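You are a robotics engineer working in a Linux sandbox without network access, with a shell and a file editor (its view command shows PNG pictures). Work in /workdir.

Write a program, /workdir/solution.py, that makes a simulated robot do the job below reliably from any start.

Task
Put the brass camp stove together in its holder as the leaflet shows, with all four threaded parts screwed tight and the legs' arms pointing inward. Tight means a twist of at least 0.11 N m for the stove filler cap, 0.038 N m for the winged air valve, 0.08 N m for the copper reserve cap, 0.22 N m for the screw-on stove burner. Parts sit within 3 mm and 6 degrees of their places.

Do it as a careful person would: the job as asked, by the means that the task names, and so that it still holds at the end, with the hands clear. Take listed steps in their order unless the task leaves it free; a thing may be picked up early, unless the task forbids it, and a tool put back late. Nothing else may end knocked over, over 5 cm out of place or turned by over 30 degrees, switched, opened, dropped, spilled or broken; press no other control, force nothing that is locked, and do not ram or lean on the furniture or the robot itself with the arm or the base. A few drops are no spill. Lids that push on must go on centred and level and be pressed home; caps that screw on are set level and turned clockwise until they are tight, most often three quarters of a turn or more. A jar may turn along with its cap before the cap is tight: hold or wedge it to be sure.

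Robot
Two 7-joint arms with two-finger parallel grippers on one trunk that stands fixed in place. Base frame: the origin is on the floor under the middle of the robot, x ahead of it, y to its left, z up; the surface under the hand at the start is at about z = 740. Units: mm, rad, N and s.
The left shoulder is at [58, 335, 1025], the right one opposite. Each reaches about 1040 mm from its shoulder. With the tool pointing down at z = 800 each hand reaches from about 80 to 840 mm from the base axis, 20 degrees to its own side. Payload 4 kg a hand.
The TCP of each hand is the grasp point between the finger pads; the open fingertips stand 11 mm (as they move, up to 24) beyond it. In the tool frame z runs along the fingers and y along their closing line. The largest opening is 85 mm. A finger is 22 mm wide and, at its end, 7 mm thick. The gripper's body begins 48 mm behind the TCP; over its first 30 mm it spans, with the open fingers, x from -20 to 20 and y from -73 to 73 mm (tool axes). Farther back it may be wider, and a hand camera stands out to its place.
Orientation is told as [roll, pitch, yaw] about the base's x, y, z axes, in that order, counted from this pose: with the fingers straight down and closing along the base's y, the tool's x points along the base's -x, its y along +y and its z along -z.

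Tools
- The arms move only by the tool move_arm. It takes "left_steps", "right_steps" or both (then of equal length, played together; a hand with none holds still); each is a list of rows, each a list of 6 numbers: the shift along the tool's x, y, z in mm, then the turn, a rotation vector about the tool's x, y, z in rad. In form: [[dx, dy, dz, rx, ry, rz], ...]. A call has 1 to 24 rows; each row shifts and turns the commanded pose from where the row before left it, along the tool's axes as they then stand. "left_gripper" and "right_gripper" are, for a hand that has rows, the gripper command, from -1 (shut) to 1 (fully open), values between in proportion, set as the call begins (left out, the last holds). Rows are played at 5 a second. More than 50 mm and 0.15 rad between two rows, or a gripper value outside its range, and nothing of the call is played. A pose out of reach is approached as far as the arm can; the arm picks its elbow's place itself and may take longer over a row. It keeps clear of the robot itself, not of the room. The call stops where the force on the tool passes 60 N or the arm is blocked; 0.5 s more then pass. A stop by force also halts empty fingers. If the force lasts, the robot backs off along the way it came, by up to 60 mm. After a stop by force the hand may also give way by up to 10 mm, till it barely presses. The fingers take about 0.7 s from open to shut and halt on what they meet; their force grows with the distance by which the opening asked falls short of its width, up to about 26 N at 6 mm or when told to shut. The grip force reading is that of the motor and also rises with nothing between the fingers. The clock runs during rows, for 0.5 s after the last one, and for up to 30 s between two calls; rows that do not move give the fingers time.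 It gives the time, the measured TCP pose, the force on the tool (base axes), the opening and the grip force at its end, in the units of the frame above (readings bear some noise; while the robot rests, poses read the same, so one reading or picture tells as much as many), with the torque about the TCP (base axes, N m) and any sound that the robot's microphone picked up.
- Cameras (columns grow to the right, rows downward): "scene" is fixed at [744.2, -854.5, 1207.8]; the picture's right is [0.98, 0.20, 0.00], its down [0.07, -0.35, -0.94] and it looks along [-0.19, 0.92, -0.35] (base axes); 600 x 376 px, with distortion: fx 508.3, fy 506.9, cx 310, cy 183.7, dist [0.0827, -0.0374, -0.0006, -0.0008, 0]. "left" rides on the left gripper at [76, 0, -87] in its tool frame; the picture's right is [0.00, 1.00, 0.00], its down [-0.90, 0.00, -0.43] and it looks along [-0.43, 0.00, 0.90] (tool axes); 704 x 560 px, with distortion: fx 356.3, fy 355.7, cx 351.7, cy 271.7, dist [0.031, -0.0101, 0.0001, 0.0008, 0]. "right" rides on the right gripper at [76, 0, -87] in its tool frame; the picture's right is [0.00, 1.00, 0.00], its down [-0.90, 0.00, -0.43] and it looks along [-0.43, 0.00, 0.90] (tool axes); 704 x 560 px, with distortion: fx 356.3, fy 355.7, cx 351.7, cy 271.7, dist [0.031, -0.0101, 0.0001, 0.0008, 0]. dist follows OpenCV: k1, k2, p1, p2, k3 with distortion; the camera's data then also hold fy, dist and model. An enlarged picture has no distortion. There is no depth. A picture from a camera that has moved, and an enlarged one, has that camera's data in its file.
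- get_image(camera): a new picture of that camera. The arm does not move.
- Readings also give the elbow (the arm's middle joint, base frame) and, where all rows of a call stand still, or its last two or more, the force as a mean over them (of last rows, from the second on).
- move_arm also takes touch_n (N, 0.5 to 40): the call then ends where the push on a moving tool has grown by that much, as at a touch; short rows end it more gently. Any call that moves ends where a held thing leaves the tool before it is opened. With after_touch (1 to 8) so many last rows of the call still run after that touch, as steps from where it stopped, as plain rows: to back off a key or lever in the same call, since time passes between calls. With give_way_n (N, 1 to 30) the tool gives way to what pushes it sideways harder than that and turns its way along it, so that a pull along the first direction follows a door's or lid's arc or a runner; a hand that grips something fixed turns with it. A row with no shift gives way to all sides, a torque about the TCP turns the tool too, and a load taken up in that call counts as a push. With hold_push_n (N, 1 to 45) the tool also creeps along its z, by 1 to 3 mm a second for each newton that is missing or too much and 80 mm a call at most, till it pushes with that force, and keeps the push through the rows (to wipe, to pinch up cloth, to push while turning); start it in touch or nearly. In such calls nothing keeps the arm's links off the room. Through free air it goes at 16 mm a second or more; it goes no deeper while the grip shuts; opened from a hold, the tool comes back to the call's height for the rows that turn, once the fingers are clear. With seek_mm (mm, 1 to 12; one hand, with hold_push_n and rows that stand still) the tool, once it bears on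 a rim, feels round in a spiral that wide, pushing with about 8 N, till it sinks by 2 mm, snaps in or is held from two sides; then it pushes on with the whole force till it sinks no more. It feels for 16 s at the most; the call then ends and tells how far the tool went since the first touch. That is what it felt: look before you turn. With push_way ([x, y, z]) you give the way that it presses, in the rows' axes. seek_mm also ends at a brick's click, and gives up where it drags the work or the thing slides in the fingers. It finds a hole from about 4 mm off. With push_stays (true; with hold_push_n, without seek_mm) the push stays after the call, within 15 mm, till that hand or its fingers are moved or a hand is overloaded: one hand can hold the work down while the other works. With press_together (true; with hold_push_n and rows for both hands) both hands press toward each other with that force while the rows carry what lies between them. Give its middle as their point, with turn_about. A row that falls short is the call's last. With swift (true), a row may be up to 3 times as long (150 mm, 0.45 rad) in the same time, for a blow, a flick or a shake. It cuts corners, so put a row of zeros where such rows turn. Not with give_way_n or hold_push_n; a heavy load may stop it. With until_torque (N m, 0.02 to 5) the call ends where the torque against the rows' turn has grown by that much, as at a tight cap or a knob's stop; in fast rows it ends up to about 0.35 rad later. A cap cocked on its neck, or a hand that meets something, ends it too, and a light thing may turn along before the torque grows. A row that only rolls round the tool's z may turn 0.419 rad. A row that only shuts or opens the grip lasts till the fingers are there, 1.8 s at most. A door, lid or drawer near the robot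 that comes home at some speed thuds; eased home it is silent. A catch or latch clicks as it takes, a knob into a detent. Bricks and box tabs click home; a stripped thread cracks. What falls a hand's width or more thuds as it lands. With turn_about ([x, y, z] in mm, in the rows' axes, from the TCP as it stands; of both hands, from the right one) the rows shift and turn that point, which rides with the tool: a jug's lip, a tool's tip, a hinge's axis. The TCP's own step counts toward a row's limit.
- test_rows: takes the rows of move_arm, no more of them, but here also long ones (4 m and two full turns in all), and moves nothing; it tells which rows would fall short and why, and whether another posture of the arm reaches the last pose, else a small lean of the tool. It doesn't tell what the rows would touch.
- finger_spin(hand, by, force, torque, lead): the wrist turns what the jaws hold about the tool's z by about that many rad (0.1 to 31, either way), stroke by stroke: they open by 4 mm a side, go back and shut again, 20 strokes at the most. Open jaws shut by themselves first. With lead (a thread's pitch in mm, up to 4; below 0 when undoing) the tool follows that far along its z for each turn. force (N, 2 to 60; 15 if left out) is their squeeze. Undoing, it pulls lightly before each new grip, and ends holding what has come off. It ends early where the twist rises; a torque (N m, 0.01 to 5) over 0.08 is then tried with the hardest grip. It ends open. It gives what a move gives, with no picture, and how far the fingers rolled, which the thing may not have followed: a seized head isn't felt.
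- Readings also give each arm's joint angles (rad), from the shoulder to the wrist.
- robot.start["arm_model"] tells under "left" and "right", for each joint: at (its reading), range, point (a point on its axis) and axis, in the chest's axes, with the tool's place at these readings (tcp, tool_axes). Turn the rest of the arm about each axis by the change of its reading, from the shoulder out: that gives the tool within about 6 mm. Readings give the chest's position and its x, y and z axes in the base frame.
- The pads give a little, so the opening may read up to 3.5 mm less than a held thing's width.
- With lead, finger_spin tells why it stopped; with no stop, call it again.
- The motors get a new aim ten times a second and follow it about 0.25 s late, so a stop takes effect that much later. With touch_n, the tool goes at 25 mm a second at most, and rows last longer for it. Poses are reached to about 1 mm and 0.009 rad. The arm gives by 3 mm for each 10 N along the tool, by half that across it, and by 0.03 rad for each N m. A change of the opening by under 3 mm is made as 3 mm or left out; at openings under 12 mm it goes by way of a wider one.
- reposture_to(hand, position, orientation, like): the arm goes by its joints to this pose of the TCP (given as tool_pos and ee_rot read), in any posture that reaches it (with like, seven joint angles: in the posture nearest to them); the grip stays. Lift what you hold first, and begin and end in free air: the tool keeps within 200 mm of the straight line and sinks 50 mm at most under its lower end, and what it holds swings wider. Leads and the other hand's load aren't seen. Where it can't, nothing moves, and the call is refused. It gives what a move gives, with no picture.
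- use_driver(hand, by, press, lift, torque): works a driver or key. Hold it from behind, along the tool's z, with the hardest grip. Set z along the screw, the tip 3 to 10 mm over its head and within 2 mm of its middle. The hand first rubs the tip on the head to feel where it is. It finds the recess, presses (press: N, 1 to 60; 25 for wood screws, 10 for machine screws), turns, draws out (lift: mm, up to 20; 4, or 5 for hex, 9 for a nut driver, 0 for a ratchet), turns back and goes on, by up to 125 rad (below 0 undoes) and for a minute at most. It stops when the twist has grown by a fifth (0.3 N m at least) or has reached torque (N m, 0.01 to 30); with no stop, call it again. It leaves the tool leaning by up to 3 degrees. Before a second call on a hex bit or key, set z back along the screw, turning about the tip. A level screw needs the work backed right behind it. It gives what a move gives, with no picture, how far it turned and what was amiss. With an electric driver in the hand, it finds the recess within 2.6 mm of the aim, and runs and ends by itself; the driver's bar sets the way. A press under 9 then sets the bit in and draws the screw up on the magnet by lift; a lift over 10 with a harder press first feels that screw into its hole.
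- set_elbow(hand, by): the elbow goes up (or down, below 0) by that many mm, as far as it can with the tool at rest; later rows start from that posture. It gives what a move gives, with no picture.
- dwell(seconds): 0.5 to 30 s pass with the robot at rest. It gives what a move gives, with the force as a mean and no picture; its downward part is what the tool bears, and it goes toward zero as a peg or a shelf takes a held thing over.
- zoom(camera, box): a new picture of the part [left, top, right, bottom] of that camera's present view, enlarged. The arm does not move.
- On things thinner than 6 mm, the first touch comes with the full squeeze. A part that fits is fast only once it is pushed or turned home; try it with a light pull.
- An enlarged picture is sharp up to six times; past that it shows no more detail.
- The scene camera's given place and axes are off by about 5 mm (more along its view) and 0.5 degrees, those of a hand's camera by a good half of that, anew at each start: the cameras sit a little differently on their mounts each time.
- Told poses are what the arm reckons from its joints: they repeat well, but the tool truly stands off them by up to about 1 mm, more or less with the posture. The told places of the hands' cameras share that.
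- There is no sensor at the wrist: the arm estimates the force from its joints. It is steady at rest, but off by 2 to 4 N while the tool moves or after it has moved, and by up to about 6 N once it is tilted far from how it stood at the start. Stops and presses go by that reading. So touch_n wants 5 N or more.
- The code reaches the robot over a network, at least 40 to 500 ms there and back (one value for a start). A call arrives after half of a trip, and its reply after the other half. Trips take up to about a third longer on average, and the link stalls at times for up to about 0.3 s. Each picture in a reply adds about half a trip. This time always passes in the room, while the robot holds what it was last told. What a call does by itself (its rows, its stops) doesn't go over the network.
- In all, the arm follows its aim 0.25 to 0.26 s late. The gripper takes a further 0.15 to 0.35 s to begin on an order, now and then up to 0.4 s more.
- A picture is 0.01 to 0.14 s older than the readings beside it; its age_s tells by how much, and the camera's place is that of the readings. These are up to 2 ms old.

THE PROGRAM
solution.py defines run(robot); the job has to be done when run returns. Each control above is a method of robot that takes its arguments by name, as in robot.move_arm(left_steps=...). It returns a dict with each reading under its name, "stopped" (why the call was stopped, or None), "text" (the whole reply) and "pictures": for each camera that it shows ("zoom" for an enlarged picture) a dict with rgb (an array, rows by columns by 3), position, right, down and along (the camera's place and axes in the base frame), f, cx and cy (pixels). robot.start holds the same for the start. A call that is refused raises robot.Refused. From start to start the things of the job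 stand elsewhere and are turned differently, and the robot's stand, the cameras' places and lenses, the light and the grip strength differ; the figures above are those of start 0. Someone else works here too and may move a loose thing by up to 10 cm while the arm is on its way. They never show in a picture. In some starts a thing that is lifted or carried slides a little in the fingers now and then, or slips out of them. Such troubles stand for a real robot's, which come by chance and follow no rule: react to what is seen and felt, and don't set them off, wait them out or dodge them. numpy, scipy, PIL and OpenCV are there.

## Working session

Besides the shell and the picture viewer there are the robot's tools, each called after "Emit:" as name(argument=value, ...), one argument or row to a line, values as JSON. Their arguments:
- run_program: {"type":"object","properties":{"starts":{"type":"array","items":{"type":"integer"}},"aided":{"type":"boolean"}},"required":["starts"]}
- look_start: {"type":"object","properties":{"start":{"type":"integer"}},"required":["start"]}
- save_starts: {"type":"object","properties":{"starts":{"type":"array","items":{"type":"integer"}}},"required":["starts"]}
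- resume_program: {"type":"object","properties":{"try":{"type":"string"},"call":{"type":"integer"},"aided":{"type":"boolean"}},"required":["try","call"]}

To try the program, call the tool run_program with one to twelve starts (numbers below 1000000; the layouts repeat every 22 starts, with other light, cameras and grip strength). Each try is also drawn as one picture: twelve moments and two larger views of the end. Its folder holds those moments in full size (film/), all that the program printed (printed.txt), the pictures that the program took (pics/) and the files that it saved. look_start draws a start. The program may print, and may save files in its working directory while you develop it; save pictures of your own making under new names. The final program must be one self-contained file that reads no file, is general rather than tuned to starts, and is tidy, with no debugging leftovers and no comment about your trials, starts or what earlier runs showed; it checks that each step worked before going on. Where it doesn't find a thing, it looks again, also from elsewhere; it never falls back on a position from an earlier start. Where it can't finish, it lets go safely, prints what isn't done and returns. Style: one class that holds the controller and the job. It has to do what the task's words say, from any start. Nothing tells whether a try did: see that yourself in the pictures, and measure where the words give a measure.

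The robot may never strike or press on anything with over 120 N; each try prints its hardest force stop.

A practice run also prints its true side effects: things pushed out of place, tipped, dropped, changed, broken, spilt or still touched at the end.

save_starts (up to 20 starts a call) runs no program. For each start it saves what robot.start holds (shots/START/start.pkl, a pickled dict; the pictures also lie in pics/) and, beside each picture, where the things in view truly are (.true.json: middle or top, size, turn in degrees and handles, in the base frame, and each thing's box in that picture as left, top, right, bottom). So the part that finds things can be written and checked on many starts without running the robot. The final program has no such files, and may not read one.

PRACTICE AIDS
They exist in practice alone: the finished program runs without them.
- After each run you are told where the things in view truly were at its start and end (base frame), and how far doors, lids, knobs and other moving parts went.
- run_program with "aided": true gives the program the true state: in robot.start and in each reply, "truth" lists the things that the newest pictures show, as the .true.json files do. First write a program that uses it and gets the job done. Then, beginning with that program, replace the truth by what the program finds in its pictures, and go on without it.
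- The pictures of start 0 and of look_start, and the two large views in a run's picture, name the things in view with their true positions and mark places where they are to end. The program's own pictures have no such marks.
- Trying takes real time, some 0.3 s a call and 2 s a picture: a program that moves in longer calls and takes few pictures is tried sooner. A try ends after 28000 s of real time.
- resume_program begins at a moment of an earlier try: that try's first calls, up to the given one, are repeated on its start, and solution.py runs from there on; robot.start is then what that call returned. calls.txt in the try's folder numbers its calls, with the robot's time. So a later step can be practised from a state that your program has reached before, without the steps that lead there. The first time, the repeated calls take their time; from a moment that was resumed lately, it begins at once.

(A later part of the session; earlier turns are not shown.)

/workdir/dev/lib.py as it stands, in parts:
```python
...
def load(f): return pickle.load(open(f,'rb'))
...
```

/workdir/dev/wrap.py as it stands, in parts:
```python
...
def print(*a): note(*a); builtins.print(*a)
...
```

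```bash
cd /workdir; sed -n 1,360p src/50_job.py
```

```text
# ---------------------------------------------------------------- the job

class StoveJob:
    """Works with one arm at a time and keeps track of where everything is.

    A step that goes wrong raises RuntimeError; the part is then looked for and tried again.
    """

    def __init__(self, robot):
        self.robot, self.reply = robot, dict(robot.start)
        self.hand, self.still, self.held, self.taken_at, self.aim = "left", True, None, None, np.eye(4)
        self.lenses = {camera: make_view(robot.start["pictures"][camera]) for camera in CAMERAS}
        self.mounts = {camera: np.linalg.inv(self.carrier(camera)) @ self.lenses[camera].pose for camera in CAMERAS}
        self.offsets = {camera: np.zeros(3) for camera in CAMERAS}
        self.whites = {camera: np.zeros(3) for camera in CAMERAS}
        self.body, self.fixtures, self.marks = None, [], np.zeros((0, 3))
        self.parts = [Record(kind=kind, seat=kind.seats[ORDER[:i].count(kind)], pose=None, last=None, hole=None,
                             leads=[], failures=[], lain=[], done=False, tight=False) for i, kind in enumerate(ORDER)]

    # ------------------------------------------------------------ moving

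    def call(self, control, **arguments):
        try:
            self.reply.update(getattr(self.robot, control)(**arguments))
        except self.robot.Refused as refusal:
            raise RuntimeError(f"{control} was refused: {refusal}") from refusal
        self.still = control in ("dwell", "zoom")
        if self.held and self.opening() < self.held.width - 4.5:
            part, self.held = self.held, None
            part.pose, part.last = None, self.tool()[:3, 3]
            raise RuntimeError("it slipped in the fingers")
        return self.reply["stopped"]

    def carrier(self, camera):
        """The pose, as the robot tells it, of what a camera is fixed to: a hand's tool or the base."""
        if camera not in SIDES:
            return np.eye(4)
        axes = Rotation.from_euler("xyz", self.reply[camera + "_ee_rot"]).as_matrix()
        return frame(self.reply[camera + "_tool_pos"], axes) @ POINTING_DOWN

    def tool(self):
        return shifted(self.carrier(self.hand), self.offsets[self.hand])

    def opening(self):
        return float(np.clip(self.reply[self.hand + "_finger_gap"], 0, FULL_OPENING))

    def rows(self, rows, **options):
        return self.call("move_arm", **{self.hand + "_steps": np.array(rows, float).tolist()}, **options)

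    def play(self, poses, step=48, **options):
        """Moves from where the tool is through the poses and tells why it stopped, if it did."""
        rows = []
        for start, goal in zip([self.tool(), *poses], poses):
            count = int(max(gap_between(start, goal) / step, turn_size(start, goal) / .146)) + 1
            way = between(start, goal, count)
            rows += [[*(np.linalg.inv(a) @ b)[:3, 3], *turn_between(a, b)] for a, b in zip(way, way[1:])]
        for first in range(0, len(rows), 24):
            if self.rows(rows[first:first + 24], **options):
                break
        return self.reply["stopped"]

    def settle(self, goal):
        """Takes out what is left between the tool and a pose that it has nearly reached."""
        for _ in range(3):
            if gap_between(self.tool(), goal) < .3 and turn_size(self.tool(), goal) < .005:
                break
            self.play([goal], 5)

    def grip(self, opening):
        opening = min(opening, FULL_OPENING)
        if abs(opening - self.opening()) > 2:
            self.rows([np.zeros(6)], **{self.hand + "_gripper": 2 * opening / FULL_OPENING - 1})

    def obstacles(self, *but):
        solids = [*self.fixtures, *(placed(BODY.solids, self.body) if self.body is not None else [])]
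        for part in self.parts:
            if part.pose is not None and not any(part is other for other in (self.held, *but)):
                solids += placed(part.kind.shape.solids, part.pose)
        return solids

    def balls(self):
        balls = hand_balls(self.opening())
        return np.vstack([balls, load_balls(self.held.kind, self.held.in_hand)]) if self.held else balls

    def room(self, tool):
        """How far the hand, as open as it is, would be from everything known at this pose."""
        return clearance(self.hand, tool[None], hand_balls(self.opening()), self.obstacles())[0]

    def travel(self, goal):
        """Goes to a pose in free air along a way that is clear of everything known."""
        self.aim = goal
        for attempt in range(3):
            joints = self.reply[self.hand + "_joint angles"]
            if attempt > bool(self.held) or (min(joints[1], joints[5]) < 0 and not self.held):
                self.unwind()
            way = route(self.hand, self.tool(), goal, self.balls(), self.obstacles(), bool(self.held))
            if way is None:
                raise RuntimeError("there is no clear way")
            self.play(way)
            if gap_between(self.tool(), goal) < 6 and turn_size(self.tool(), goal) < .04:
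                return
        raise RuntimeError("the arm did not get there")

    def unwind(self):
        """Brings an arm that is wound up back into the posture that the routes are planned for."""
        high = raised(self.hand, self.tool(), max(1080 - self.tool()[2, 3], 0))
        self.play(route(self.hand, self.tool(), high, self.balls(), self.obstacles(), False) or [high])
        goal = parking(self.hand)
        self.call("reposture_to", hand=self.hand, position=goal[:3, 3].tolist(),
                  orientation=Rotation.from_matrix((goal @ POINTING_DOWN)[:3, :3]).as_euler("xyz").tolist(),
                  like=posture(self.hand, goal[None]).joints[0].tolist())

    def use(self, hand):
        """Parks the other arm and makes this one the working arm."""
        self.hand = next(other for other in SIDES if other != hand)
        if gap_between(self.tool(), parking(self.hand)) > 30:
            self.travel(parking(self.hand))
        self.hand = hand

    # ------------------------------------------------------------ looking

    def snap(self, camera, box):
        if not self.still:
            self.call("dwell", seconds=.5)
        self.call("zoom", camera=camera, box=[int(round(v)) for v in box])
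        view = make_view(self.reply["pictures"]["zoom"], placed(hand_solids(self.opening()), self.tool()))
        view.camera, view.carrier = camera, self.carrier(camera)
        return self.corrected(view)

    def corrected(self, view):
        """The picture with what has been learnt about its camera applied."""
        view.pose = shifted(view.carrier, self.offsets[view.camera]) @ self.mounts[view.camera]
        view.white = self.whites[view.camera]
        return view

    def look(self, point, radius, camera=None):
        """An enlarged picture of what lies within radius of the point, by the working hand or another camera."""
        camera = camera or self.hand
        lens = self.lenses[camera]
        p = apply(np.linalg.inv(self.carrier(camera) @ self.mounts[camera]), point - self.offsets[camera])
        half = lens.size * np.clip(radius * lens.f[0] / max(p[2], 50) / lens.size[1], 1 / 12, 1 / 2)
        corner = np.clip(p[:2] / max(p[2], 50) * lens.f + lens.centre - half, 0, lens.size - 2 * half)
        return self.snap(camera, [*corner, *(corner + 2 * half)])

    def side_view(self, pose, kind):
        """The scene camera's picture of the stove and of a part on or over it."""
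        half = max(apply(pose, kind.shape.points)[:, 2].max() - self.body[2, 3], 100) / 2
        return self.look(self.body[:3, 3] + Z * (half + 10), half + 25, "scene")

    def look_round(self, points, radius, backs, count, but=(), lowest=0, **wishes):
        """Yields pictures of the points from several sides; the hand stays above any part that is not yet found."""
        if any(part.pose is None for part in self.parts):
            lowest = max(lowest, TABLE + 135)
        poses = standpoints(self.hand, points.mean(0), backs, self.balls(), self.obstacles(), lowest)
        for pose in pick_standpoints(self.hand, poses, self.tool(), points, self.obstacles(*but), count + 2, **wishes):
            if count:
                try:
                    self.travel(pose)
                except RuntimeError:
                    continue
                count -= 1
                yield self.look(points.mean(0), radius)

    def overview(self, hand):
        """Pictures of the whole table from well above all that stands on it."""
        self.use(hand)
        width, height = self.lenses[hand].size
        for x, pitch, share in ((540, -28, 1), (420, 12, .57), (560, 0, .57), (700, -18, .57)):
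            self.travel(attitude(0, pitch, (x, 10 + 160 * SIDES[hand], 1060)))
            for left in sorted({0, 1 - share}):
                yield self.snap(hand, [left * width, 0, (left + share) * width, share * height])

    def scan(self, middles):
        """Pictures of the table round each of these places, from two or three sides."""
        for middle in middles:
            self.use(self.handiest(middle))
            yield from self.look_round(middle + lattice((-80, 0, 80), (-80, 0, 80), [15]), 170, (190, 250, 310),
                                       2 if len(middles) > 1 else 3, lowest=925)

    def calibrate(self, hand, earlier):
        """Learns from the fingers and the body how a hand's camera sits; tells where that hand finds the body."""
        self.use(hand)
        points = apply(self.body, [(0, 0, 100), (30, 0, 80), (-30, 0, 80)])
        views = list(self.look_round(points, 105, (110, 170, 260), 4, lowest=925, twist=.8))
        body = self.body
        self.mounts[hand] = by_fingers = mount_by_fingers([self.lenses[hand], *earlier, *views], self.mounts[hand])
        for _ in range(2):
            body, self.mounts[hand] = calibrate([self.corrected(view) for view in views], body, by_fingers)
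        if fit(BODY, body, views, (1, 1, 1, .2, .2, 1), (.8, .5)).share < .3:
            raise LookupError("the stove's body was not found")
        return body

    def calibrate_scene(self):
        view = self.look(self.body[:3, 3] + Z * 45, 90, "scene")
        shifts = lattice(spread(30, 2), spread(30, 2)) @ view.pose[:3, :3].T
        seen = search(BODY_IN_HOLDER, [self.body], shifts, [view], 2)
        seen = fit(BODY, seen[0].pose, [view], (6, 6, 6, .4, .4, .4), (2, 1.5, 1, .7, .5, .4))
        self.mounts["scene"] = self.body @ np.linalg.inv(seen.pose) @ view.pose

    def survey_stove(self):
        """Finds the stove's body and the leaflet, calibrates the cameras and gives the pictures from above."""
        for view in self.lenses.values():
            view.white = greyest(view.levels[3].reshape(-1, 3))
        views = [view for hand in SIDES for view in self.overview(hand)]
        for view in views:
            view.white = self.lenses[view.camera].white
        every = [*self.lenses.values(), *views]
        self.body = find_large(BODY_IN_HOLDER, "brass", BODY_FOOT, every)[0].pose
        ring = np.array([apply(self.body @ turned(Z, at), (radius, 0, -9))
                         for radius in (130, 160, 190) for at in range(0, 360, 6)])
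        for camera, lens in self.lenses.items():
            own = [lens, *(view for view in views if view.camera == camera)]
            greys = [colours(view, ring, 2)[shows(view, ring, self.obstacles())] + view.white for view in own]
            self.whites[camera] = lens.white = greyest(np.vstack(greys))
        every = [*self.lenses.values(), *map(self.corrected, views)]
        leaflet = find_leaflet(every, self.obstacles())
        self.fixtures = [s for x, y in ((8, -8), (-8, -8)) for s in placed(LEAFLET.solids, leaflet @ frame((x, y, 0)))]
        self.fixtures += placed(HOLDER.solids, self.body)
        bodies = {hand: self.calibrate(hand, [view for view in views if view.camera == hand])
                  for hand in reversed(SIDES)}
        self.body = between(*bodies.values(), 2)[1]
        self.body[2, 3] = BODY_FOOT
        self.offsets.update({hand: (self.body - body)[:3, 3] for hand, body in bodies.items()})
        self.fixtures[-len(HOLDER.solids):] = placed(HOLDER.solids, self.body)
        self.marks = apply(self.body, HOLDER.points)
        self.calibrate_scene()
        return [self.corrected(view) for view in views if view.f[0] > 1.2 * self.lenses[view.camera].f[0]]

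    def survey_board(self, board, fittings, views):
        """Finds a wooden board and which way round it lies."""
        pose = find_large(board, "wood", TABLE, views, self.obstacles())[0].pose
        pose = max(pose, pose @ turned(Z, 180),
                   key=lambda each: fit(fittings, each, views, (2, 2, 0, 0, 0, 1), (1.5, 1, .6)).share)
        self.fixtures += placed(board.solids + fittings.solids, pose)
        self.marks = np.vstack([self.marks, apply(pose, board.points)])
        return pose

    def survey(self):
        """Finds the stove, what stands round it and all the loose parts."""
        views = self.survey_stove()
        rack = self.survey_board(RACK, RACK_FITTINGS, views)
        self.survey_board(BOARD, BOARD_FITTINGS, views)
        area = chart(views, self.body[:3, 3], 470, self.obstacles())
        self.fixtures += heaps(area)
        for part, block in zip([part for part in self.parts if part.kind is LEG], LEG_BLOCKS):
            part.pose = part.hole = rack @ block
        for kind in (RING, BURNER, CUP, WINDSHIELD, OUTER, INNER, VALVE, RESERVE, FILLER):
            part = self.parts[ORDER.index(kind)]
            spots = lures(kind, area, self.marks, self.obstacles())
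            part.leads = [each.pose for each in hunt(kind, spots, views, self.obstacles())]
            self.locate(part)

    def handiest(self, point):
        """The hand that gets over a point best; the working one is preferred as long as it reaches."""
        def ease(hand):
            room = posture(hand, attitude(0, 0, point + Z * 60)[None]).span_room[0]
            return min(room, .7) + .45 * (hand == self.hand and room > .08)
        return max(SIDES, key=ease)

    def inspect(self, part, pose):
        """Looks closely at where a part should be and gives the best fit of it there."""
        kind, middle = part.kind, apply(pose, part.kind.shape.middle)
        self.use(self.handiest(middle))
        points = middle + lattice((-.4, .4), (-.4, .4), [.2]) * kind.size
        views, others, found = [], self.obstacles(part), Record(pose=pose, score=0)
        for view in self.look_round(points, kind.size + 22, kind.size + np.array([85, 130, 175]), 3, [part],
                                    axis=Z if kind is LEG else pose[:3, 2]):
            views.append(view)
            if len(views) > 1:
                found = closest_fit(kind, pose, views, others)
                if found.score > .48 and found.sure:
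                    break
        if found.score > .3 and gap_between(found.pose, self.body @ part.seat) < 25:
            views.append(self.side_view(found.pose, kind))
            refined = fit(kind.shape, found.pose, views, (1, 1, 2, 2, 2, 2), (1, .6, .4, .3), others)
            part.pose = found.pose = refined.pose
            self.refit_body(views)
        return found

    def guesses(self, part):
        """Yields poses in which a part may be: where it was, then what new pictures near and far suggest."""
        if part.pose is not None:
            part.last = part.pose[:3, 3]
            yield part.pose
        elif part.last is not None and np.linalg.norm((part.last - self.body[:3, 3])[:2]) < 110:
            yield self.body @ part.seat
        while part.leads:
            yield part.leads.pop(0)
        regions, on_tank = [(apply(self.body, lattice((-200, 20, 240), (-150, 90))), 470)], []
        if part.last is not None:
            regions.insert(0, (part.last[None], 200))
            on_tank = [(spot, .35) for spot in apply(self.body, TANK_TOP) if np.hypot(*(spot - part.last)[:2]) < 110]
        for middles, reach in regions:
            middles = ground([], middles)
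            views, others = list(self.scan(middles)), self.obstacles(part)
            spots = lures(part.kind, chart(views, middles.mean(0), reach, others), self.marks, others)
            yield from (each.pose for each in hunt(part.kind, spots + on_tank, views, others))

    def locate(self, part):
        """Finds out exactly how a part lies."""
        fits = []
        for pose in self.guesses(part):
            part.pose = pose
            fits.append(self.inspect(part, pose))
            if max(each.score for each in fits) > (.48 if part.leads else .38):
                break
        best = max(fits, key=lambda each: each.score, default=None)
        if best is None or best.score < .3:
            part.pose = None
            raise LookupError(f"the {part.kind.name} was not found")
        part.pose, part.leads = best.pose, []

    def refit_body(self, views):
        """Follows the body, which can shift a little in its holder, with all that is mounted on it."""
        others = [s for part in self.parts if part.pose is not None for s in placed(
            part.kind.shape.solids, self.tool() @ part.in_hand if part is self.held else part.pose)]
        near, far = (fit(BODY, self.body, views, (2, 2, 0, 0, 0, 2), steps, others)
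                     for steps in ((.5, .4, .3), (1.5, 1, .6, .4, .3)))
        found = far if far.share > near.share + .04 else near
        if found.share > .2 and found.count > 40:
            body = found.pose if gap_between(found.pose, self.body) > 1.8 else between(self.body, found.pose, 2)[1]
            for part in self.parts:
                if part.done:
                    part.pose = body @ np.linalg.inv(self.body) @ part.pose
            self.body = body
        return found

    def refit_held(self, views):
        """Measures how the held part sits between the fingers."""
        part, tool = self.held, self.tool()
        found = held_fit(part.kind, tool, part.in_hand, views, self.obstacles())
        if found.share > .25:
            part.in_hand = np.linalg.inv(tool) @ found.pose
        return found

    # ------------------------------------------------------------ handling

    def arms(self, part):
        """What the planning has to know of each arm: where it starts, what speaks against it and where it failed."""
        arms = []
        for hand in SIDES:
            failures = [pose for other, pose in part.failures if other == hand]
            start = self.tool() if hand == self.hand else attitude(0, 0, part.pose[:3, 3] + Z * 100)
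            extra = 8 * (hand != self.hand) + 4 * len(failures)
            arms.append(Record(hand=hand, start=start, failures=failures, extra=extra))
        return arms

    def plan(self, part):
        """The next move of a part: onto a free seat of its kind, else to where it can be taken better, else None."""
        kind, arms, solids = part.kind, self.arms(part), self.obstacles(part)
        pose = grounded(kind, part.pose, self.fixtures)
        most = 400 if kind is LEG else 80 if pose[2, 2] > .8 else 34
        for other in (each for each in self.parts if each.kind is kind and not each.done):
            seat = seat_goal(kind, self.body @ other.seat)
            move = plan_move(arms, kind, pose, [(seat, most)], solids)
            if move:
                part.seat, other.seat = other.seat, part.seat
                return move
```

```bash
cd /workdir; sed -n 360,700p src/50_job.py
```

```text
                return move
        spots = free_spots(kind, self.body, self.marks, solids)
        goals = [aside_goal(arms, kind, spots, solids, [*part.lain, pose])] if len(spots) else []
        goals.append(rack_goal(part.hole) if kind is LEG else seat)
        return plan_move(arms, kind, pose, [(goal, 400) for goal in goals], solids)

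    def reach_for(self, part, tool, opening):
        """Brings the open fingers round a part, after a last look at it, and gives the corrected tool pose."""
        kind = part.kind
        self.grip(min(opening, self.opening()) if self.room(tool @ BACK) > 4 else opening)
        self.travel(tool @ BACK)
        self.grip(opening)
        view = self.look(apply(part.pose, kind.shape.middle), kind.size + 14)
        turn_shows = len(kind.rolls) < 7 or part.pose[2, 2] < .9
        found = fit(kind.shape, part.pose, [view], (2, 2, .6, .3, .3, 2 * turn_shows), (1.2, .8, .5, .3, .25),
                    self.obstacles(part))
        if found.share < .25 or gap_between(found.pose, part.pose) > (9 if part.failures else 4):
            raise RuntimeError("it is no longer where it was")
        tool, part.pose = found.pose @ np.linalg.inv(part.pose) @ tool, found.pose
        self.play([tool @ frame((0, 0, -30))], 10)
        self.play([tool], 4, touch_n=7)
        if gap_between(self.tool(), tool) > 3:
            self.play([tool @ BACK], 15)
            raise RuntimeError("the fingers met something on the way to it")
        self.settle(tool)
        return tool

    def pick(self, part, move):
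        """Takes hold of a part and lifts it; a leg is first stood upright, lest it jam in its hole."""
        self.use(move.hand)
        part.pose = grounded(part.kind, part.pose, self.fixtures)
        tool = self.reach_for(part, move.tool, move.width + 2 * move.gap)
        tips = apply(tool, lattice((-11, 11), (-move.width / 2, move.width / 2), [fingertip(move.width)]))
        if move.width < 30 and (tips - ground(self.fixtures, tips))[:, 2].min() < 2:
            if self.play([shifted(tool, -Z * 5)], .7, touch_n=5):
                self.play([shifted(self.tool(), Z * 1.2)])
        self.grip(0)
        if not -4 < self.opening() - move.width < 2:
            self.let_go(move.width + 2 * move.gap)
            raise RuntimeError("the fingers did not close on it as they should")
        part.in_hand = squeezed(np.linalg.inv(move.end) @ move.place, np.linalg.inv(self.tool()) @ part.pose)
        part.width, self.held = move.width, part
        if part.kind is LEG and part.pose[2, 2] > .99:
            self.settle(plumb(part.pose, 10) @ np.linalg.inv(part.in_hand))
        self.taken_at = self.tool()
        self.play([shifted(self.tool(), Z * 32)], 10)

    def let_go(self, opening):
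        """Opens the fingers and draws them back."""
        if self.held:
            self.held.pose, self.held = self.tool() @ self.held.in_hand, None
        self.grip(opening)
        self.taken_at = None
        self.play([self.tool() @ BACK], 15)

    def holding(self, move, place):
        """The tool pose that brings the held part to a place, turned about its axis as the move had it."""
        tool = place @ np.linalg.inv(self.held.in_hand)
        if self.held.kind.thread or len(self.held.kind.rolls) > 2 or not move.goal.final:
            rolls = range(0, 360, 3) if self.held.kind.thread and move.goal.final else self.held.kind.rolls
            tools = [place @ turned(Z, roll) @ np.linalg.inv(self.held.in_hand) for roll in rolls]
            tool = min(tools, key=lambda each: turn_size(each, move.end))
        return tool

    def feel_in(self, tool, seek):
        """If the held part has caught on a rim above this tool pose, feels round for the way in."""
        if self.tool()[2, 3] - tool[2, 3] > 2.2:
            self.rows(np.zeros((3, 6)), hold_push_n=8, seek_mm=seek, push_way=(-self.tool()[2, :3]).tolist())
            x, y, z = (self.tool() - tool)[:3, 3]
            tool = shifted(tool, np.array([x, y, 0]) / max(np.hypot(x, y), 1))
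            self.play([shifted(tool, Z * (z + .5))], 2)
            self.play([shifted(tool, -Z * 3)], 2, touch_n=5)

    def set_down(self, tool, opening):
        """Lowers what the fingers hold until it rests, about at this tool pose, and lets go."""
        self.travel(shifted(tool, Z * 25))
        if not self.play([shifted(tool, Z * 5)], 10, touch_n=7):
            self.play([shifted(tool, -Z * 4)], .8, touch_n=5)
        if self.held and self.held.kind is LEG and (tool @ self.held.in_hand)[2, 2] > .99:
            self.feel_in(tool, 4)
        self.let_go(opening)

    def put_aside(self, move):
        """Sets the held part down on the table, for a better grasp; as planned if it has turned too far in the hand."""
        kind = self.held.kind
        self.travel(shifted(move.end, Z * 28))
        self.refit_held([self.look(apply(self.tool() @ self.held.in_hand, kind.shape.middle), kind.size + 18)])
        tool = self.holding(move, move.place)
        fits = self.room(shifted(tool, Z * 3)) > -.7 and posture(self.hand, tool[None]).slack[0] > 0
        self.set_down(tool if fits else move.end, move.width + 2 * move.gap)

    def line_up(self):
        """Looks from above and from the side at how the part is held and where the body stands."""
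        kind, pose = self.held.kind, self.tool() @ self.held.in_hand
        views = [self.look((2 * apply(pose, kind.shape.middle) + self.body[:3, 3] + Z * 66) / 3, 75),
                 self.side_view(pose, kind)]
        self.refit_held(views)
        self.refit_body(views)

    def caught(self):
        """Tells whether the held part is in its socket or on its thread, where a pull would lift the stove."""
        if not self.held.kind.thread and self.held.kind is not LEG:
            return False
        self.line_up()
        return (self.tool() @ self.held.in_hand - self.body)[2, 3] < self.held.kind.mouth - 2.5

    def put_on(self, move):
        """Sets the held part on its seat, with another try if it stays on the rim."""
        kind, on_body = self.held.kind, np.linalg.inv(self.body) @ move.place
        for seek in (3, 4, 6):
            self.travel(shifted(self.holding(move, self.body @ on_body), Z * move.goal.rise))
            self.line_up()
            tool = self.holding(move, self.body @ on_body)
            if self.room(tool) < -.7:
                raise RuntimeError("the hand has no room the way it holds it")
            above = shifted(tool, Z * (kind.mouth + 3 - on_body[2, 3]))
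            if not self.play([above], 10, touch_n=7):
                self.settle(above)
                self.play([shifted(tool, -Z * 3)], 2 if move.goal.rise < 52 else 4, touch_n=5)
            self.feel_in(tool, seek)
            if self.tool()[2, 3] - tool[2, 3] < 3 or self.caught():
                return self.let_go(move.width + 2 * move.gap)
            self.play([shifted(self.tool(), Z * (above[2, 3] + 5 - self.tool()[2, 3]))], 4)
        raise RuntimeError("it does not go onto its seat")

    def straighten(self, part):
        """Pinches the arm of a leg that stands in its socket, which turns it inward, and presses the leg home."""
        above = max(self.misfit(part)[1], 0)
        pinch = self.body @ part.seat @ frame((19, 0, 115 + above))
        self.use(self.handiest(pinch[:3, 3]))
        leans, ways, _ = lattice((0, 10, 20, 30), (0, 180)).T
        tools = np.array([pinch @ turned(Y, lean) @ attitude(way, 0, Z * fingertip(5))
                          for lean, way in zip(leans, ways)])
        short = np.maximum(.05 - approach_slack(self.hand, tools, 0), 0)
        tool = tools[np.argmin(effort(self.hand, tools, self.tool()) + leans / 2 + 999 * short)]
        self.grip(28)
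        self.travel(tool @ BACK)
        self.play([tool], 5, touch_n=7)
        self.settle(tool)
        self.grip(0)
        self.play([shifted(tool, -Z * (above + 1))], 1.5, touch_n=5)
        self.let_go(24)

    def wrist_twist(self):
        return self.reply[self.hand + "_joint angles"][6] * SIDES[self.hand]

    def wrist_moment(self):
        return self.reply[self.hand + "_moment"][2]

    def twist(self, by, lead=0.0, pace=.25, **options):
        """Rolls the tool clockwise about its own axis; tells how far it got."""
        count, start = int(np.ceil(abs(by) / pace)), heading(self.tool()[:3, 0])
        self.rows([(0, 0, lead * by / count, 0, 0, by / count)] * count, **options)
        rolled = np.radians(start - heading(self.tool()[:3, 0]))
        return (rolled + .5) % (2 * np.pi) - .5

    def regrip(self, centre, opening, turn, period):
        """Opens, winds the wrist back by turn and as many periods as it can, and shuts; gives the idle moment."""
        self.grip(opening)
        turn -= period * np.floor((self.wrist_twist() + turn + 2.4) / period)
        goal = attitude(heading(-self.tool()[:3, 0]) - np.degrees(turn), 0, centre)
        if abs(turn) > .2:
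            self.twist(turn, pace=.4)
        self.play([goal], 5)
        idle = self.wrist_moment()
        self.grip(0)
        return idle

    def twist_borne(self, kind, steps, idle):
        """Turns on by small steps until the part resists well, opens, and gives the twist that this took off."""
        felt = [idle]
        for _ in range(steps):
            self.twist(.035 if kind is VALVE else .07, pace=.04)
            felt.append(self.wrist_moment())
            if felt[-1] > np.median(felt[:-1]) + kind.thread.tight + .28:
                break
        self.grip(self.opening() + 10)
        return felt[-1] - self.wrist_moment()

    def screw(self, part):
        """Turns a part that sits on its thread clockwise and tells whether it got tight.

        The pads slip on a round cap well above the twist asked for. The valve is run down by the ends of
        its wing, where they slip too, and is then tightened by the wing's faces.
        """
        kind, width, winged = part.kind, part.kind.holds[0].width, part.kind is VALVE
        part.pose = plumb(part.pose)
        self.use(self.handiest(apply(part.pose, Z * kind.holds[0].band[1])))
        above, lead = max(self.misfit(part)[1], 0), kind.thread.pitch / (2 * np.pi)
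        centre = twisting_centre(self.hand, kind, part.pose, above, self.obstacles(part))
        yaws = heading(part.pose[:3, 1]) + np.array([0, 180]) if winged else ANY_ROLL
        tools = np.array([attitude(yaw, 0, centre) for yaw in yaws])
        arm = posture(self.hand, tools)
        tool = tools[np.argmin(abs(arm.wrist_angles[:, 2] + 1.3) + effort(self.hand, tools, self.tool()) / 4)]
        centre, idle = self.reach_for(part, tool, width + 10)[:3, 3], self.wrist_moment()
        self.grip(0)
        if self.opening() < 2:
            raise RuntimeError("the fingers closed on nothing")
        self.rows([(0, 0, 1, 0, 0, 0)])
        rolled, blind, tight = 0, (min(above, kind.thread.run) + (-1 if winged else 1)) / lead, False
        while not tight and rolled < above / lead + 16:
            here = centre - Z * min(rolled * lead + .7, above + .3)
            if self.wrist_twist() > 1.7 or self.opening() > width + 4:
                idle = self.regrip(here, width + 10, 0, np.pi if winged else .1)
            stroke = min(2.4 - self.wrist_twist(), 1.25 if winged else 4.8)
            if rolled < blind:
                rolled += max(self.twist(min(stroke, max(blind - rolled, .5)), lead), .3)
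            else:
                rolled += max(self.twist(stroke, lead, until_torque=.24), .3)
            flipped = self.opening() < width - 4
            if flipped and not winged:
                break
            if winged and (self.reply["stopped"] or flipped):
                idle = self.regrip(here, width + 10, 0 if flipped else 1.15, np.pi)
                tight = self.twist_borne(kind, 42 if flipped else 20, idle) > kind.thread.tight + .15
                if not tight:
                    self.regrip(here, width + 10, np.pi / 2, np.pi)
            elif self.reply["stopped"]:
                tight = self.twist_borne(kind, 4, idle) > kind.thread.tight + .02
        part.pose = frame(part.pose[:3, 3] - Z * above) @ turned(Z, heading(self.tool()[:3, 0]))
        self.let_go(width + 10)
        return tight

    def misfit(self, part):
        """How far a part is from its seat: sideways and upward (mm), tilted and turned (degrees)."""
        off = np.linalg.inv(self.body @ part.seat) @ part.pose
        period = 360 / len(part.kind.rolls) if part.kind in (LEG, RING) else 1e-6
        return (np.linalg.norm(apply(off, part.kind.shape.middle)[:2]), off[2, 3], angle(off[:3, 2], Z),
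                abs((heading(off[:3, 0]) + period / 2) % period - period / 2))

    def seated(self, part, play):
        """Tells whether a part is down on its seat and, unless a thread centres it, within play of the middle."""
        aside, above, tilt, turn = self.misfit(part)
        if part.kind.thread:
            return aside < 4 and -3 < above < 1.7
        return aside < play and abs(above) < 2.5 and tilt < 5 and turn < 4.5

    def recover(self):
        """After a setback: sets down what is still between the fingers and draws the hand clear."""
        if self.taken_at is not None and self.opening() > 2:
            try:
                self.set_down(self.taken_at, self.opening() + 10)
            except RuntimeError:
                if self.opening() > 2:
                    self.play([shifted(self.tool(), -Z * (self.tool()[2, 3] - TABLE))], 5, touch_n=5)
        if self.held or self.opening() < 2 or self.reply[self.hand + "_grasp_force"] > 8:
            self.let_go(self.opening() + 12)
        self.taken_at = None

    def advance(self, part):
        """Moves a loose part onto its seat, or one step toward that."""
        move = self.plan(part)
        if move is None:
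            raise RuntimeError("there is no way to take hold of it")
        self.pick(part, move)
        part.lain.append(part.pose)
        (self.put_on if move.goal.final else self.put_aside)(move)

    def mount(self, part):
        """Brings one part onto its seat and tightens it, with a look at it after every move."""
        kind, screwed = part.kind, 0
        for attempt in range(18):
            try:
                self.locate(part)
                aside, above, tilt, _ = self.misfit(part)
                play = min(1.3 + .4 * attempt, 2.6) if kind in (WINDSHIELD, RING) else 2.6
                if self.seated(part, play) and (not kind.thread or part.tight or screwed > 2):
                    part.done = True
                    return
                if screwed > 4:
                    break
                set_level = kind.thread and aside < 2.8 and above < kind.thread.run + 2.5 and tilt < 6
                if set_level or screwed and aside < 8:
                    screwed += 1
                    part.tight = self.screw(part)
                elif kind is LEG and aside < 6 and above < 18 and tilt < 8:
                    self.straighten(part)
                else:
                    self.advance(part)
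            except RuntimeError as setback:
                print(f"Setback with the {kind.name}: {setback}.")
                part.failures.append((self.hand, self.aim))
                self.recover()
        raise LookupError(f"the {kind.name} could not be brought onto its seat")

    def review(self):
        """Looks over the finished stove and notes any outer part that has left its seat."""
        self.use(self.handiest(self.body[:3, 3]))
        points = apply(self.body, lattice((-50, 50), (-50, 50), [175]))
        views = list(self.look_round(points, 125, (150, 210), 2)) + [self.side_view(self.parts[-1].pose, RING)]
        self.refit_body(views)
        for part in self.parts:
            if part.kind in (WINDSHIELD, LEG, RING):
                others = self.obstacles(part)
                found = fit(part.kind.shape, part.pose, views, (1, 1, .5, 1, 1, 1.5), (.8, .5, .4), others)
                part.pose = found.pose
                part.done = found.share > .3 and self.seated(part, 3)

    def withdraw(self):
        """Lets go of everything and parks both arms."""
        try:
            self.recover()
            for hand in SIDES:
                self.use(hand)
        except RuntimeError as setback:
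            print(f"The arms could not be parked: {setback}.")

    def run(self):
        try:
            self.survey()
            for part in self.parts:
                self.mount(part)
            self.review()
        except (LookupError, RuntimeError) as trouble:
            print(f"Stopped: {trouble}.")
        self.withdraw()
        missing = [f"{'making sure of the twist on' if part.done else 'seating'} the {part.kind.name}"
                   for part in self.parts if not part.done or part.kind.thread and not part.tight]
        print("Not done: " + ", ".join(missing) + "." if missing else "The stove is put together.")


def run(robot):
    StoveJob(robot).run()
```

```bash
cd /workdir; cat dev/reg_held_sum.py; cat /tmp/h124.py; cat dev/wrap.py; cat src/00_head.py
```

```text
import pickle,numpy as np,collections
np.set_printoptions(precision=1,suppress=True)
R=[r for i in (0,1) for r in pickle.load(open(f'/tmp/held{i}.pkl','rb'))]
def far(a,b): return np.linalg.norm(a['pose'][:3,3]-b['pose'][:3,3])
def old(C): b=max(C[1:],key=lambda c:c['surplus']); return b if b['share']>max(1.15*C[0]['share'],.33) and b['surplus']>C[0]['surplus'] else C[0]
def rule(m,t=0):
    def f(C):
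        v=lambda c:c['surplus']+t*c['count']*(min(c['tint'],.8)-.8)
        b=max(C[1:],key=v); return b if v(b)>v(C[0])+m*C[0]['count'] and b['share']>.33 else C[0]
    return f
print(len(R),collections.Counter((r['kind'],r['views']) for r in R))
for name,f in [('old',old)]+[(f'm{m} t{t}',rule(m,t)) for t in (0,.3) for m in (.02,.04,.07)]:
    a=[r for r in R if far(f(r['A']),r['A'][0])>1.5]; b=[r for r in R if far(f(r['B']),f(r['A']))>2]
    print(name,'changed',len(a),dict(collections.Counter(r['kind'][:5]+str(r['views']) for r in a)),'| missed',len(b),dict(collections.Counter(r['kind'][:5]+str(r['views']) for r in b)))
f=rule(.04)
for r in R:
    c=f(r['A'])
    if far(c,r['A'][0])>1.5: print('A',r['run'],r['call'],r['kind'],r['views'],(c['pose']-r['A'][0]['pose'])[:3,3],*[f"{x['share']:.2f}/{x['count']}/{x['tint']:.2f}" for x in (r['A'][0],c)])
for r in R:
    c=f(r['B']); a=f(r['A'])
    if far(c,a)>2 and r['views']==2: print('B',r['run'],r['call'],r['kind'],f"{r['slide']:.0f}",(c['pose']-a['pose'])[:3,3],*[f"{x['share']:.2f}/{x['count']}/{x['tint']:.2f}" for x in (a,c,min(r['B'],key=lambda x:far(x,a)))],f"{min(far(x,a) for x in r['B']):.1f}")
exec(open('/workdir/dev/lib.py').read()); exec(open('/workdir/dev/old_held.py').read())
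def show(tag,T,f,seat,t0): h=np.linalg.inv(T)@f.pose; print(tag,'in hand',h[:3,3],h[:3,2],'rel seat',(f.pose-seat)[:3,3],'share',round(f.share,2),f.count,'surplus',round(f.surplus),f'{time.time()-t0:.1f}s')
job,V=clean_views('039_start116','040_start116',{c:'left' for c in (264,265,277,278)},23)
job=job_at('040_start116',260); part=job.parts[1]
H=[l for l in load('/workdir/runs/040_start116/log.pkl') if l['held'] and l['held'][0]=='reserve cap'][0]['held'][1]
for c in (264,277): t0=time.time(); show(c,V[c].tool,held_fit(RESERVE,V[c].tool,H,[V[c],V[c+1]],job.obstacles(part)),job.body@part.seat,t0)
job,V=clean_views('039_start124','040_start124',{c:'right' for c in (917,918,930,931,943,944,1003,1004,1012,1013,1021,1022,1075,1076,1084,1085,1093,1094)},6)
for p,k in zip(job.parts[:10],ORDER): p.pose=job.body@p.seat
L=[l for l in load('/workdir/runs/038_start14/log.pkl') if l['held'] and l['held'][0]=='leg']; H=L[-1]['held'][1]; print(L[-1]['hand'],H[:3,3],H[:3,2])
seats=[job.body@s for s in LEG.seats]; seat=min(seats,key=lambda s:s[1,3]); others=placed(BODY.solids,job.body)+[s for p in job.parts[:8] for s in placed(p.kind.shape.solids,p.pose)]
print('mouth',LEG.mouth,LEG.seats[0][2,3]); ims=[]
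for c in (917,930,943):
    T=V[c].tool; vs=[V[c],V[c+1]]; print('nominal rel seat',(T@H-seat)[:3,3],T[:3,2])
    for fn in (old_held_fit,held_fit): t0=time.time(); f=fn(LEG,T,H,vs,others); show(c,T,f,seat,t0)


# ================= development only
import re, pickle, time, traceback, base64, zlib
np.set_printoptions(precision=1, suppress=True, linewidth=200)
LOG = []; STATES = {}; RESUME = None; VERBOSE = False
NAMES = {'stove filler cap': FILLER, 'copper reserve cap': RESERVE, 'winged air valve': VALVE, 'spirit cup': CUP,
         'screw-on stove burner': BURNER, 'inner flame cap': INNER, 'black outer flame cap': OUTER,
         'stove windshield': WINDSHIELD, 'stove leg': LEG, 'iron pot ring': RING}
CALLS = [0]; TAG = ['']; T0 = time.time()
def wrap(name, before=None, after=None):
    old = getattr(StoveJob, name)
    def new(self, *a, **k):
        s = before(self, *a, **k) if before else None
        out = old(self, *a, **k)
        if after: after(self, out, s, *a, **k)
        return out
    setattr(StoveJob, name, new)
def rv(a, b): return np.degrees(turn_between(a, b))
import builtins
def note(*a):
    with open('log.txt', 'a') as f: builtins.print(*a, file=f)
def print(*a): note(*a); builtins.print(*a)
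def say(self, *a): note(f"{CALLS[0]:4d} {self.reply['t']:5.0f}", *a)
def _count(self, *a, **k): CALLS[0] += 1
def _called(self, out, s, control, **a):
    h = self.hand; opts = {k: v for k, v in a.items() if not k.endswith('steps') and k not in ('box', 'camera', 'push_way')}
    extra = [l for l in self.reply['text'].split('\n') if any(w in l for w in ('sound', 'felt', 'rolled', 'went', 'crack', 'thud', 'heard'))]
    if out or extra or VERBOSE or 'hold_push_n' in a or 'until_torque' in a or a.get('touch_n') == 5:
        say(self, '  ', *[f'{k[:5]}={v}' for k, v in opts.items()], self.tool()[:3, 3], 'F', np.array(self.reply[h + '_wrist_force']), 'Mz', self.reply[h + '_moment'][2], 'gap', self.opening(), re.sub(r'stopped in row (\d+) \(\w+ hand\): (.{0,24}).*', r'r\1 \2', out or ''), *[x[-40:] for x in extra])
wrap('call', _count, _called)
def _snapped(self, v, s, cam, box):
    LOG.append(dict(tag=TAG[0], call=CALLS[0], camera=cam, hand=self.hand, tool=self.tool(), opening=self.opening(), mount=self.mounts[cam], offset=self.offsets[cam], white=self.whites[cam], body=self.body,
                    held=self.held and (self.held.kind.name, self.held.in_hand), parts=[p.pose for p in self.parts], joints=self.reply[self.hand + '_joint angles']))
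wrap('snap', None, _snapped)
def state(self):
    return dict(hand=self.hand, aim=self.aim, mounts=dict(self.mounts), offsets=dict(self.offsets), whites=dict(self.whites), body=self.body, fixtures=[vars(s) for s in self.fixtures], marks=self.marks, taken_at=self.taken_at,
                lenses={h: dict(f=l.f, centre=l.centre, size=l.size) for h, l in self.lenses.items()},
                held=[i for i, p in enumerate(self.parts) if p is self.held], parts=[{k: v for k, v in vars(p).items() if k != 'kind'} for p in self.parts])
def _locate(self, part):
    STATES[CALLS[0]] = state(self); TAG[0] = part.kind.name; flush()
    say(self, '==', part.kind.name, f'real {time.time() - T0:.0f}')
    if self.reply['t'] > TIME_LIMIT: raise LookupError('TIME')
wrap('locate', _locate)
def _inspected(self, f, s, part, pose):
    old = part.pose; part.pose = f.pose; m = np.array(self.misfit(part)); part.pose = old
    say(self, ' found' if f.score > .4 else ' WEAK', self.hand[0], f.pose[:3, 3], f'tilt {angle(f.pose[:3, 2], Z):.1f}', *(['misfit', m] if m[0] < 15 else [f'moved {gap_between(pose, f.pose):.0f}']), LASTFIT)
wrap('inspect', None, _inspected)
LASTFIT = []
_closest = closest_fit
def closest_fit(kind, pose, views, others):
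    f = _closest(kind, pose, views, others); LASTFIT[:] = [len(views), *(round(float(x), 2) for x in (f.score, f.share, f.tint)), *([] if f.sure else ['unsure'])]; return f
_hunt = hunt
def hunt(kind, *a):
    F = _hunt(kind, *a); note('hunt', kind.name, [(apply(f.pose, kind.shape.middle).round().astype(int).tolist(), round(float(f.promise), 2)) for f in F[:2]]); return F
_large = find_large
def find_large(thing, colour, *a):
    F = _large(thing, colour, *a); note('large', colour, F[0].pose[:2, 3], f'{heading(F[0].pose[:3, 0]):.0f} {F[0].score:.2f}'); return F
wrap('calibrate', lambda self, h, e: TAG.__setitem__(0, 'cal'), lambda self, b, s, h, e: say(self, 'cal', h, b[:3, 3], (np.linalg.inv(CAMERA) @ self.mounts[h])[:3, 3], rv(CAMERA, self.mounts[h]), LASTSHARE))
LASTSHARE = []
_cal = calibrate
def calibrate(views, body, m):
    out = _cal(views, body, m); LASTSHARE[:] = [round(fit(BODY, out[0], [v], (.01,) * 6, (.4,)).share, 2) for v in views]; return out
wrap('straighten', lambda self, p: say(self, ' STRAIGHTEN'))
SETBACKS = [0]
def _recovered(self, o, s):
    SETBACKS[0] += 1
    if SETBACKS[0] == STOP_AT_SETBACK: raise LookupError('SETBACKS')
wrap('recover', lambda self: say(self, ' RECOVER', self.opening(), self.reply[self.hand + '_grasp_force']), _recovered)
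wrap('review', lambda self: TAG.__setitem__(0, 'review'), lambda self, o, s: say(self, 'review', [np.array(self.misfit(p)) for p in self.parts[7:]]))
def _planned(self, p, s, *a):
    if p is None: return say(self, ' no plan')
    G = np.linalg.inv(p.place) @ p.end
    say(self, f" plan {p.hand[0]} {'seat' if p.goal.final else p.place[:3, 3]} {angle(p.place[:3, 2], Z):.0f} cost {p.cost:.0f} w {p.width:.0f} gap {p.gap} lean {angle(-p.tool[:3, 2], Z):.0f}/{angle(-p.end[:3, 2], Z):.0f} tip {apply(G, [0, 0, fingertip(p.width)])} {time.time() - s:.0f}s")
wrap('plan', lambda *a: time.time(), _planned)
wrap('reach_for', lambda self, part, *a: part.pose, lambda self, t, s, part, *a: say(self, ' reach: part moved', (part.pose - s)[:3, 3], 'err', (self.tool() - t)[:3, 3]))
wrap('pick', None, lambda self, o, s, part, m: say(self, ' picked', self.opening()))
wrap('refit_held', lambda self, v: self.held.in_hand, lambda self, f, s, v: say(self, ' held', (self.held.in_hand - s)[:3, 3], np.degrees(Rotation.from_matrix(self.held.in_hand[:3, :3] @ s[:3, :3].T).as_rotvec()), f'{f.share:.2f} {f.count}'))
wrap('refit_body', lambda self, v: self.body, lambda self, f, s, v: say(self, ' body', (self.body - s)[:3, 3], f'{rv(s, self.body)[2]:.1f} {f.share:.2f} {f.count}'))
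wrap('let_go', lambda self, o: self.held and say(self, ' let go at', (np.linalg.inv(self.body) @ self.tool() @ self.held.in_hand)[:3, 3]))
MZ = []
wrap('twist', None, lambda self, o, s, *a, **k: MZ.append(self.reply[self.hand + '_moment'][2]))
wrap('twist_borne', lambda *a: MZ.clear(), lambda self, o, s, k, n, idle: say(self, f' borne {o:.2f} idle {idle} open {self.wrist_moment()}', MZ[-6:], len(MZ)))
wrap('screw', None, lambda self, o, s, p: say(self, ' tight?', o))
wrap('unwind', lambda self: say(self, 'UNWIND', self.reply['stopped'], self.reply[self.hand + '_joint angles']))
_route = route
def route(*a):
    w = _route(*a)
    if w is None: note('NO ROUTE', a[0], a[1][:3, 3], a[2][:3, 3], clearance(a[0], np.array(a[1:3]), a[3], a[4]), a[5])
    return w
def flush():
    pickle.dump(LOG, open('log.pkl', 'wb')); pickle.dump(STATES, open('states.pkl', 'wb'))
def restore(robot):
    call, S = pickle.loads(zlib.decompress(base64.b64decode(RESUME))); CALLS[0] = call
    job = StoveJob.__new__(StoveJob); job.robot, job.reply, job.still, job.held = robot, dict(robot.start), False, None
    job.parts = [Record(kind=kind, tight=True, lain=[], seat=kind.seats[ORDER[:i].count(kind)]) for i, kind in enumerate(ORDER)]
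    for k, v in S.items():
        if k not in ('parts', 'held', 'fixtures'): setattr(job, k, v)
    job.fixtures = [Record(**s) for s in S['fixtures']]; job.lenses = {h: Record(**l) for h, l in S['lenses'].items()}
    for p, d in zip(job.parts, S['parts']): vars(p).update(d)
    if 'FIX' in globals(): FIX(job)
    return job
TAG[0] = 'over'; UNTIL = 12; STOP_AT_SETBACK = 8; TIME_LIMIT = 3200
_mount = StoveJob.mount
def mount(self, part):
    if not part.done:
        if [p is part for p in self.parts].index(True) >= UNTIL: raise LookupError('UNTIL')
        _mount(self, part)
StoveJob.mount = mount
def run(robot):
    try:
        if RESUME and robot.start['t'] > 1: job = restore(robot); job.survey = lambda: None
        else: job = StoveJob(robot)
        job.run()
    except Exception:
        print(traceback.format_exc())
    flush(); print('calls', CALLS[0], 'real', round(time.time() - T0), 'sim', job.reply['t'])
"""Puts the brass camp stove together in the order of its leaflet."""

import itertools
from types import SimpleNamespace as Record

import cv2
import numpy as np
from scipy import optimize, sparse, spatial
from scipy.sparse import csgraph
from scipy.spatial.transform import Rotation

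X, Y, Z = np.eye(3)
```

```bash
cd /workdir; export OMP_NUM_THREADS=1 OPENBLAS_NUM_THREADS=1; cat > /tmp/rs.py <<'E'
import pickle,numpy as np,collections
np.set_printoptions(precision=1,suppress=True)
R=[r for i in (0,1) for r in pickle.load(open(f'/tmp/held{i}.pkl','rb'))]
def far(a,b): return np.linalg.norm(a['pose'][:3,3]-b['pose'][:3,3])
def old(C): b=max(C[1:],key=lambda c:c['surplus']); return b if b['share']>max(1.15*C[0]['share'],.33) and b['surplus']>C[0]['surplus'] else C[0]
def rule(m,t=0):
    def f(C):
        v=lambda c:c['surplus']
        b=max(C[1:],key=v); return b if v(b)>v(C[0])+m*C[0]['count'] and b['share']>.33 else C[0]
    return f
for n in (1,2):
  RR=[r for r in R if r['views']==n]; print(n,len(RR))
  for name,f in [('old',old)]+[(f'm{m}',rule(m)) for m in (.02,.03,.04,.07,.1,.13,.16,.2)]:
    a=[r for r in RR if far(f(r['A']),r['A'][0])>1.5]; b=[r for r in RR if far(f(r['B']),f(r['A']))>2]
    print(name,'changed',len(a),dict(collections.Counter(r['kind'][:5] for r in a)),'| missed',len(b),dict(collections.Counter(r['kind'][:5] for r in b)))
f=rule(.03)
for r in R:
    c=f(r['A'])
    if r['views']==2 and far(c,r['A'][0])>1.5: print('A',r['run'],r['call'],r['kind'],r['views'],(c['pose']-r['A'][0]['pose'])[:3,3],*[f"{x['share']:.2f}/{x['count']}/{x['tint']:.2f}" for x in (r['A'][0],c)])
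f=rule(.13)
for r in R:
    c=f(r['A'])
    if r['views']==1 and far(c,r['A'][0])>1.5: print('A',r['run'],r['call'],r['kind'],r['views'],(c['pose']-r['A'][0]['pose'])[:3,3],*[f"{x['share']:.2f}/{x['count']}/{x['tint']:.2f}" for x in (r['A'][0],c)])
E
python3 /tmp/rs.py; cat dev/reg_held.py
```

```text
1 88
old changed 6 {'air v': 6} | missed 31 {'air v': 25, 'burne': 2, 'inner': 1, 'outer': 2, 'reser': 1}
m0.02 changed 41 {'air v': 38, 'inner': 1, 'outer': 1, 'burne': 1} | missed 17 {'air v': 16, 'outer': 1}
m0.03 changed 34 {'air v': 31, 'inner': 1, 'outer': 1, 'burne': 1} | missed 19 {'air v': 18, 'outer': 1}
m0.04 changed 22 {'air v': 19, 'inner': 1, 'outer': 1, 'burne': 1} | missed 23 {'air v': 22, 'outer': 1}
m0.07 changed 7 {'air v': 6, 'burne': 1} | missed 29 {'air v': 25, 'inner': 1, 'outer': 2, 'reser': 1}
m0.1 changed 3 {'air v': 3} | missed 30 {'air v': 25, 'inner': 1, 'outer': 2, 'reser': 1, 'burne': 1}
m0.13 changed 2 {'air v': 2} | missed 32 {'inner': 1, 'outer': 3, 'air v': 24, 'burne': 2, 'reser': 2}
m0.16 changed 2 {'air v': 2} | missed 33 {'burne': 3, 'inner': 1, 'outer': 3, 'air v': 24, 'reser': 2}
m0.2 changed 0 {} | missed 35 {'burne': 3, 'inner': 1, 'outer': 3, 'air v': 26, 'reser': 2}
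2 286
old changed 3 {'pot r': 1, 'leg': 2} | missed 10 {'reser': 2, 'outer': 2, 'leg': 4, 'inner': 1, 'fille': 1}
m0.02 changed 3 {'pot r': 1, 'leg': 2} | missed 6 {'reser': 2, 'leg': 1, 'inner': 1, 'fille': 1, 'outer': 1}
m0.03 changed 3 {'pot r': 1, 'leg': 2} | missed 7 {'reser': 2, 'leg': 2, 'inner': 1, 'fille': 1, 'outer': 1}
m0.04 changed 3 {'pot r': 1, 'leg': 2} | missed 7 {'reser': 2, 'leg': 2, 'inner': 1, 'fille': 1, 'outer': 1}
m0.07 changed 3 {'pot r': 1, 'leg': 2} | missed 8 {'reser': 2, 'outer': 2, 'leg': 2, 'inner': 1, 'fille': 1}
m0.1 changed 3 {'pot r': 1, 'leg': 2} | missed 9 {'reser': 2, 'outer': 2, 'leg': 3, 'inner': 1, 'fille': 1}
m0.13 changed 2 {'pot r': 1, 'leg': 1} | missed 15 {'reser': 2, 'outer': 2, 'leg': 9, 'inner': 1, 'fille': 1}
m0.16 changed 2 {'pot r': 1, 'leg': 1} | missed 25 {'reser': 4, 'outer': 2, 'leg': 14, 'winds': 1, 'inner': 3, 'fille': 1}
m0.2 changed 2 {'pot r': 1, 'leg': 1} | missed 44 {'leg': 29, 'reser': 5, 'outer': 3, 'winds': 3, 'inner': 3, 'fille': 1}
A 038_start2 915 pot ring 2 [-0.1 -0.   2.2] 0.38/643/0.84 0.61/682/0.91
A 040_start116 774 leg 2 [11.1 -0.1 15.5] 0.39/292/0.95 0.65/349/0.96
A 040_start116 844 leg 2 [-2.9  0.1  8.8] 0.59/237/0.86 0.71/235/0.86
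A 031_start50 380 air valve 1 [-2.3  0.   2.4] 0.61/148/0.81 0.81/142/0.82
A 031_start49 366 air valve 1 [ 1.9  0.  -2.8] 0.74/117/0.79 0.74/178/0.79
"""reg_held.py HALF: in-hand fits of all logged runs, from the logged belief and from a belief that is off as after a slide"""
exec(open('/workdir/dev/lib.py').read())
KIND={k.name:k for k in ORDER}; OUT=[]; rng=np.random.default_rng(int(sys.argv[1]))
def candidates(kind,tool,in_hand,views,others):
    axes = tool[:3, :3]
    fine = fit(kind.shape, tool @ in_hand, views, (1, .3, 2, .5, 3, 1), (1.2, .8, .5, .3, .25), others, axes)
    poses = [tool @ turned(Y, pivot) @ in_hand for pivot in spread(24, min(6, 200 / kind.size))]
    found = [each for x, z in itertools.product((-8, 0, 8), range(-9, 22, 6)) for each in search(
        kind.shape, [shifted(pose, axes @ (x, 0, z)) for pose in poses],
        lattice(spread(4, 2), [0], spread(2, 2)) @ axes.T, views, 2, others, 1)]
    F=[fine]+[fit(kind.shape, each.pose, views, (3, .3, 3, .5, 5, 1), (1.5, 1, .6, .3, .25), others, axes) for each in found]
    return [dict(pose=np.linalg.inv(tool)@f.pose,share=f.share,count=f.count,surplus=f.surplus,tint=tint(kind.shape,kind.colour,f.pose,views,others)) for f in F]
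runs=[f.split('/')[3] for f in sorted(glob.glob('/workdir/runs/0[34]*_start*/log.pkl')) if f.split('/')[3][:3] in ('031','038','040')]
for run in runs[int(sys.argv[1])::2]:
    job=job_at(run); L=load(f'/workdir/runs/{run}/log.pkl')
    for c in [l['call'] for l in L if l['held'] and l['camera']!='scene']:
        vs=run_views('/workdir/runs/'+run,lambda l:l['held'] and l['call'] in (c,c+1),True); l=vs[0].log; kind=KIND[l['held'][0]]
        others=[*job.fixtures,*placed(BODY.solids,l['body'])]
        mine=min((i for i,k in enumerate(ORDER) if k is kind and l['parts'][i] is not None),key=lambda i:(l['parts'][i][2,3]>775 and kind is LEG,i))
        others+=[s for i,(k,p) in enumerate(zip(ORDER,l['parts'])) if p is not None and i!=mine for s in placed(k.shape.solids,p)]
        H=l['held'][1]; A=candidates(kind,l['tool'],H,vs,others)
        slide=rng.uniform(5,19); off=frame(l['tool'][2,:3]*[1,0,1]*slide)@turned(Y,rng.uniform(-4,4))
        B=candidates(kind,l['tool'],off@A[0]['pose'],vs,others)
        OUT.append(dict(run=run,call=c,kind=kind.name,views=len(vs),belief=H,A=A,B=B,slide=slide))
    pickle.dump(OUT,open(f'/tmp/held{sys.argv[1]}.pkl','wb'))
```

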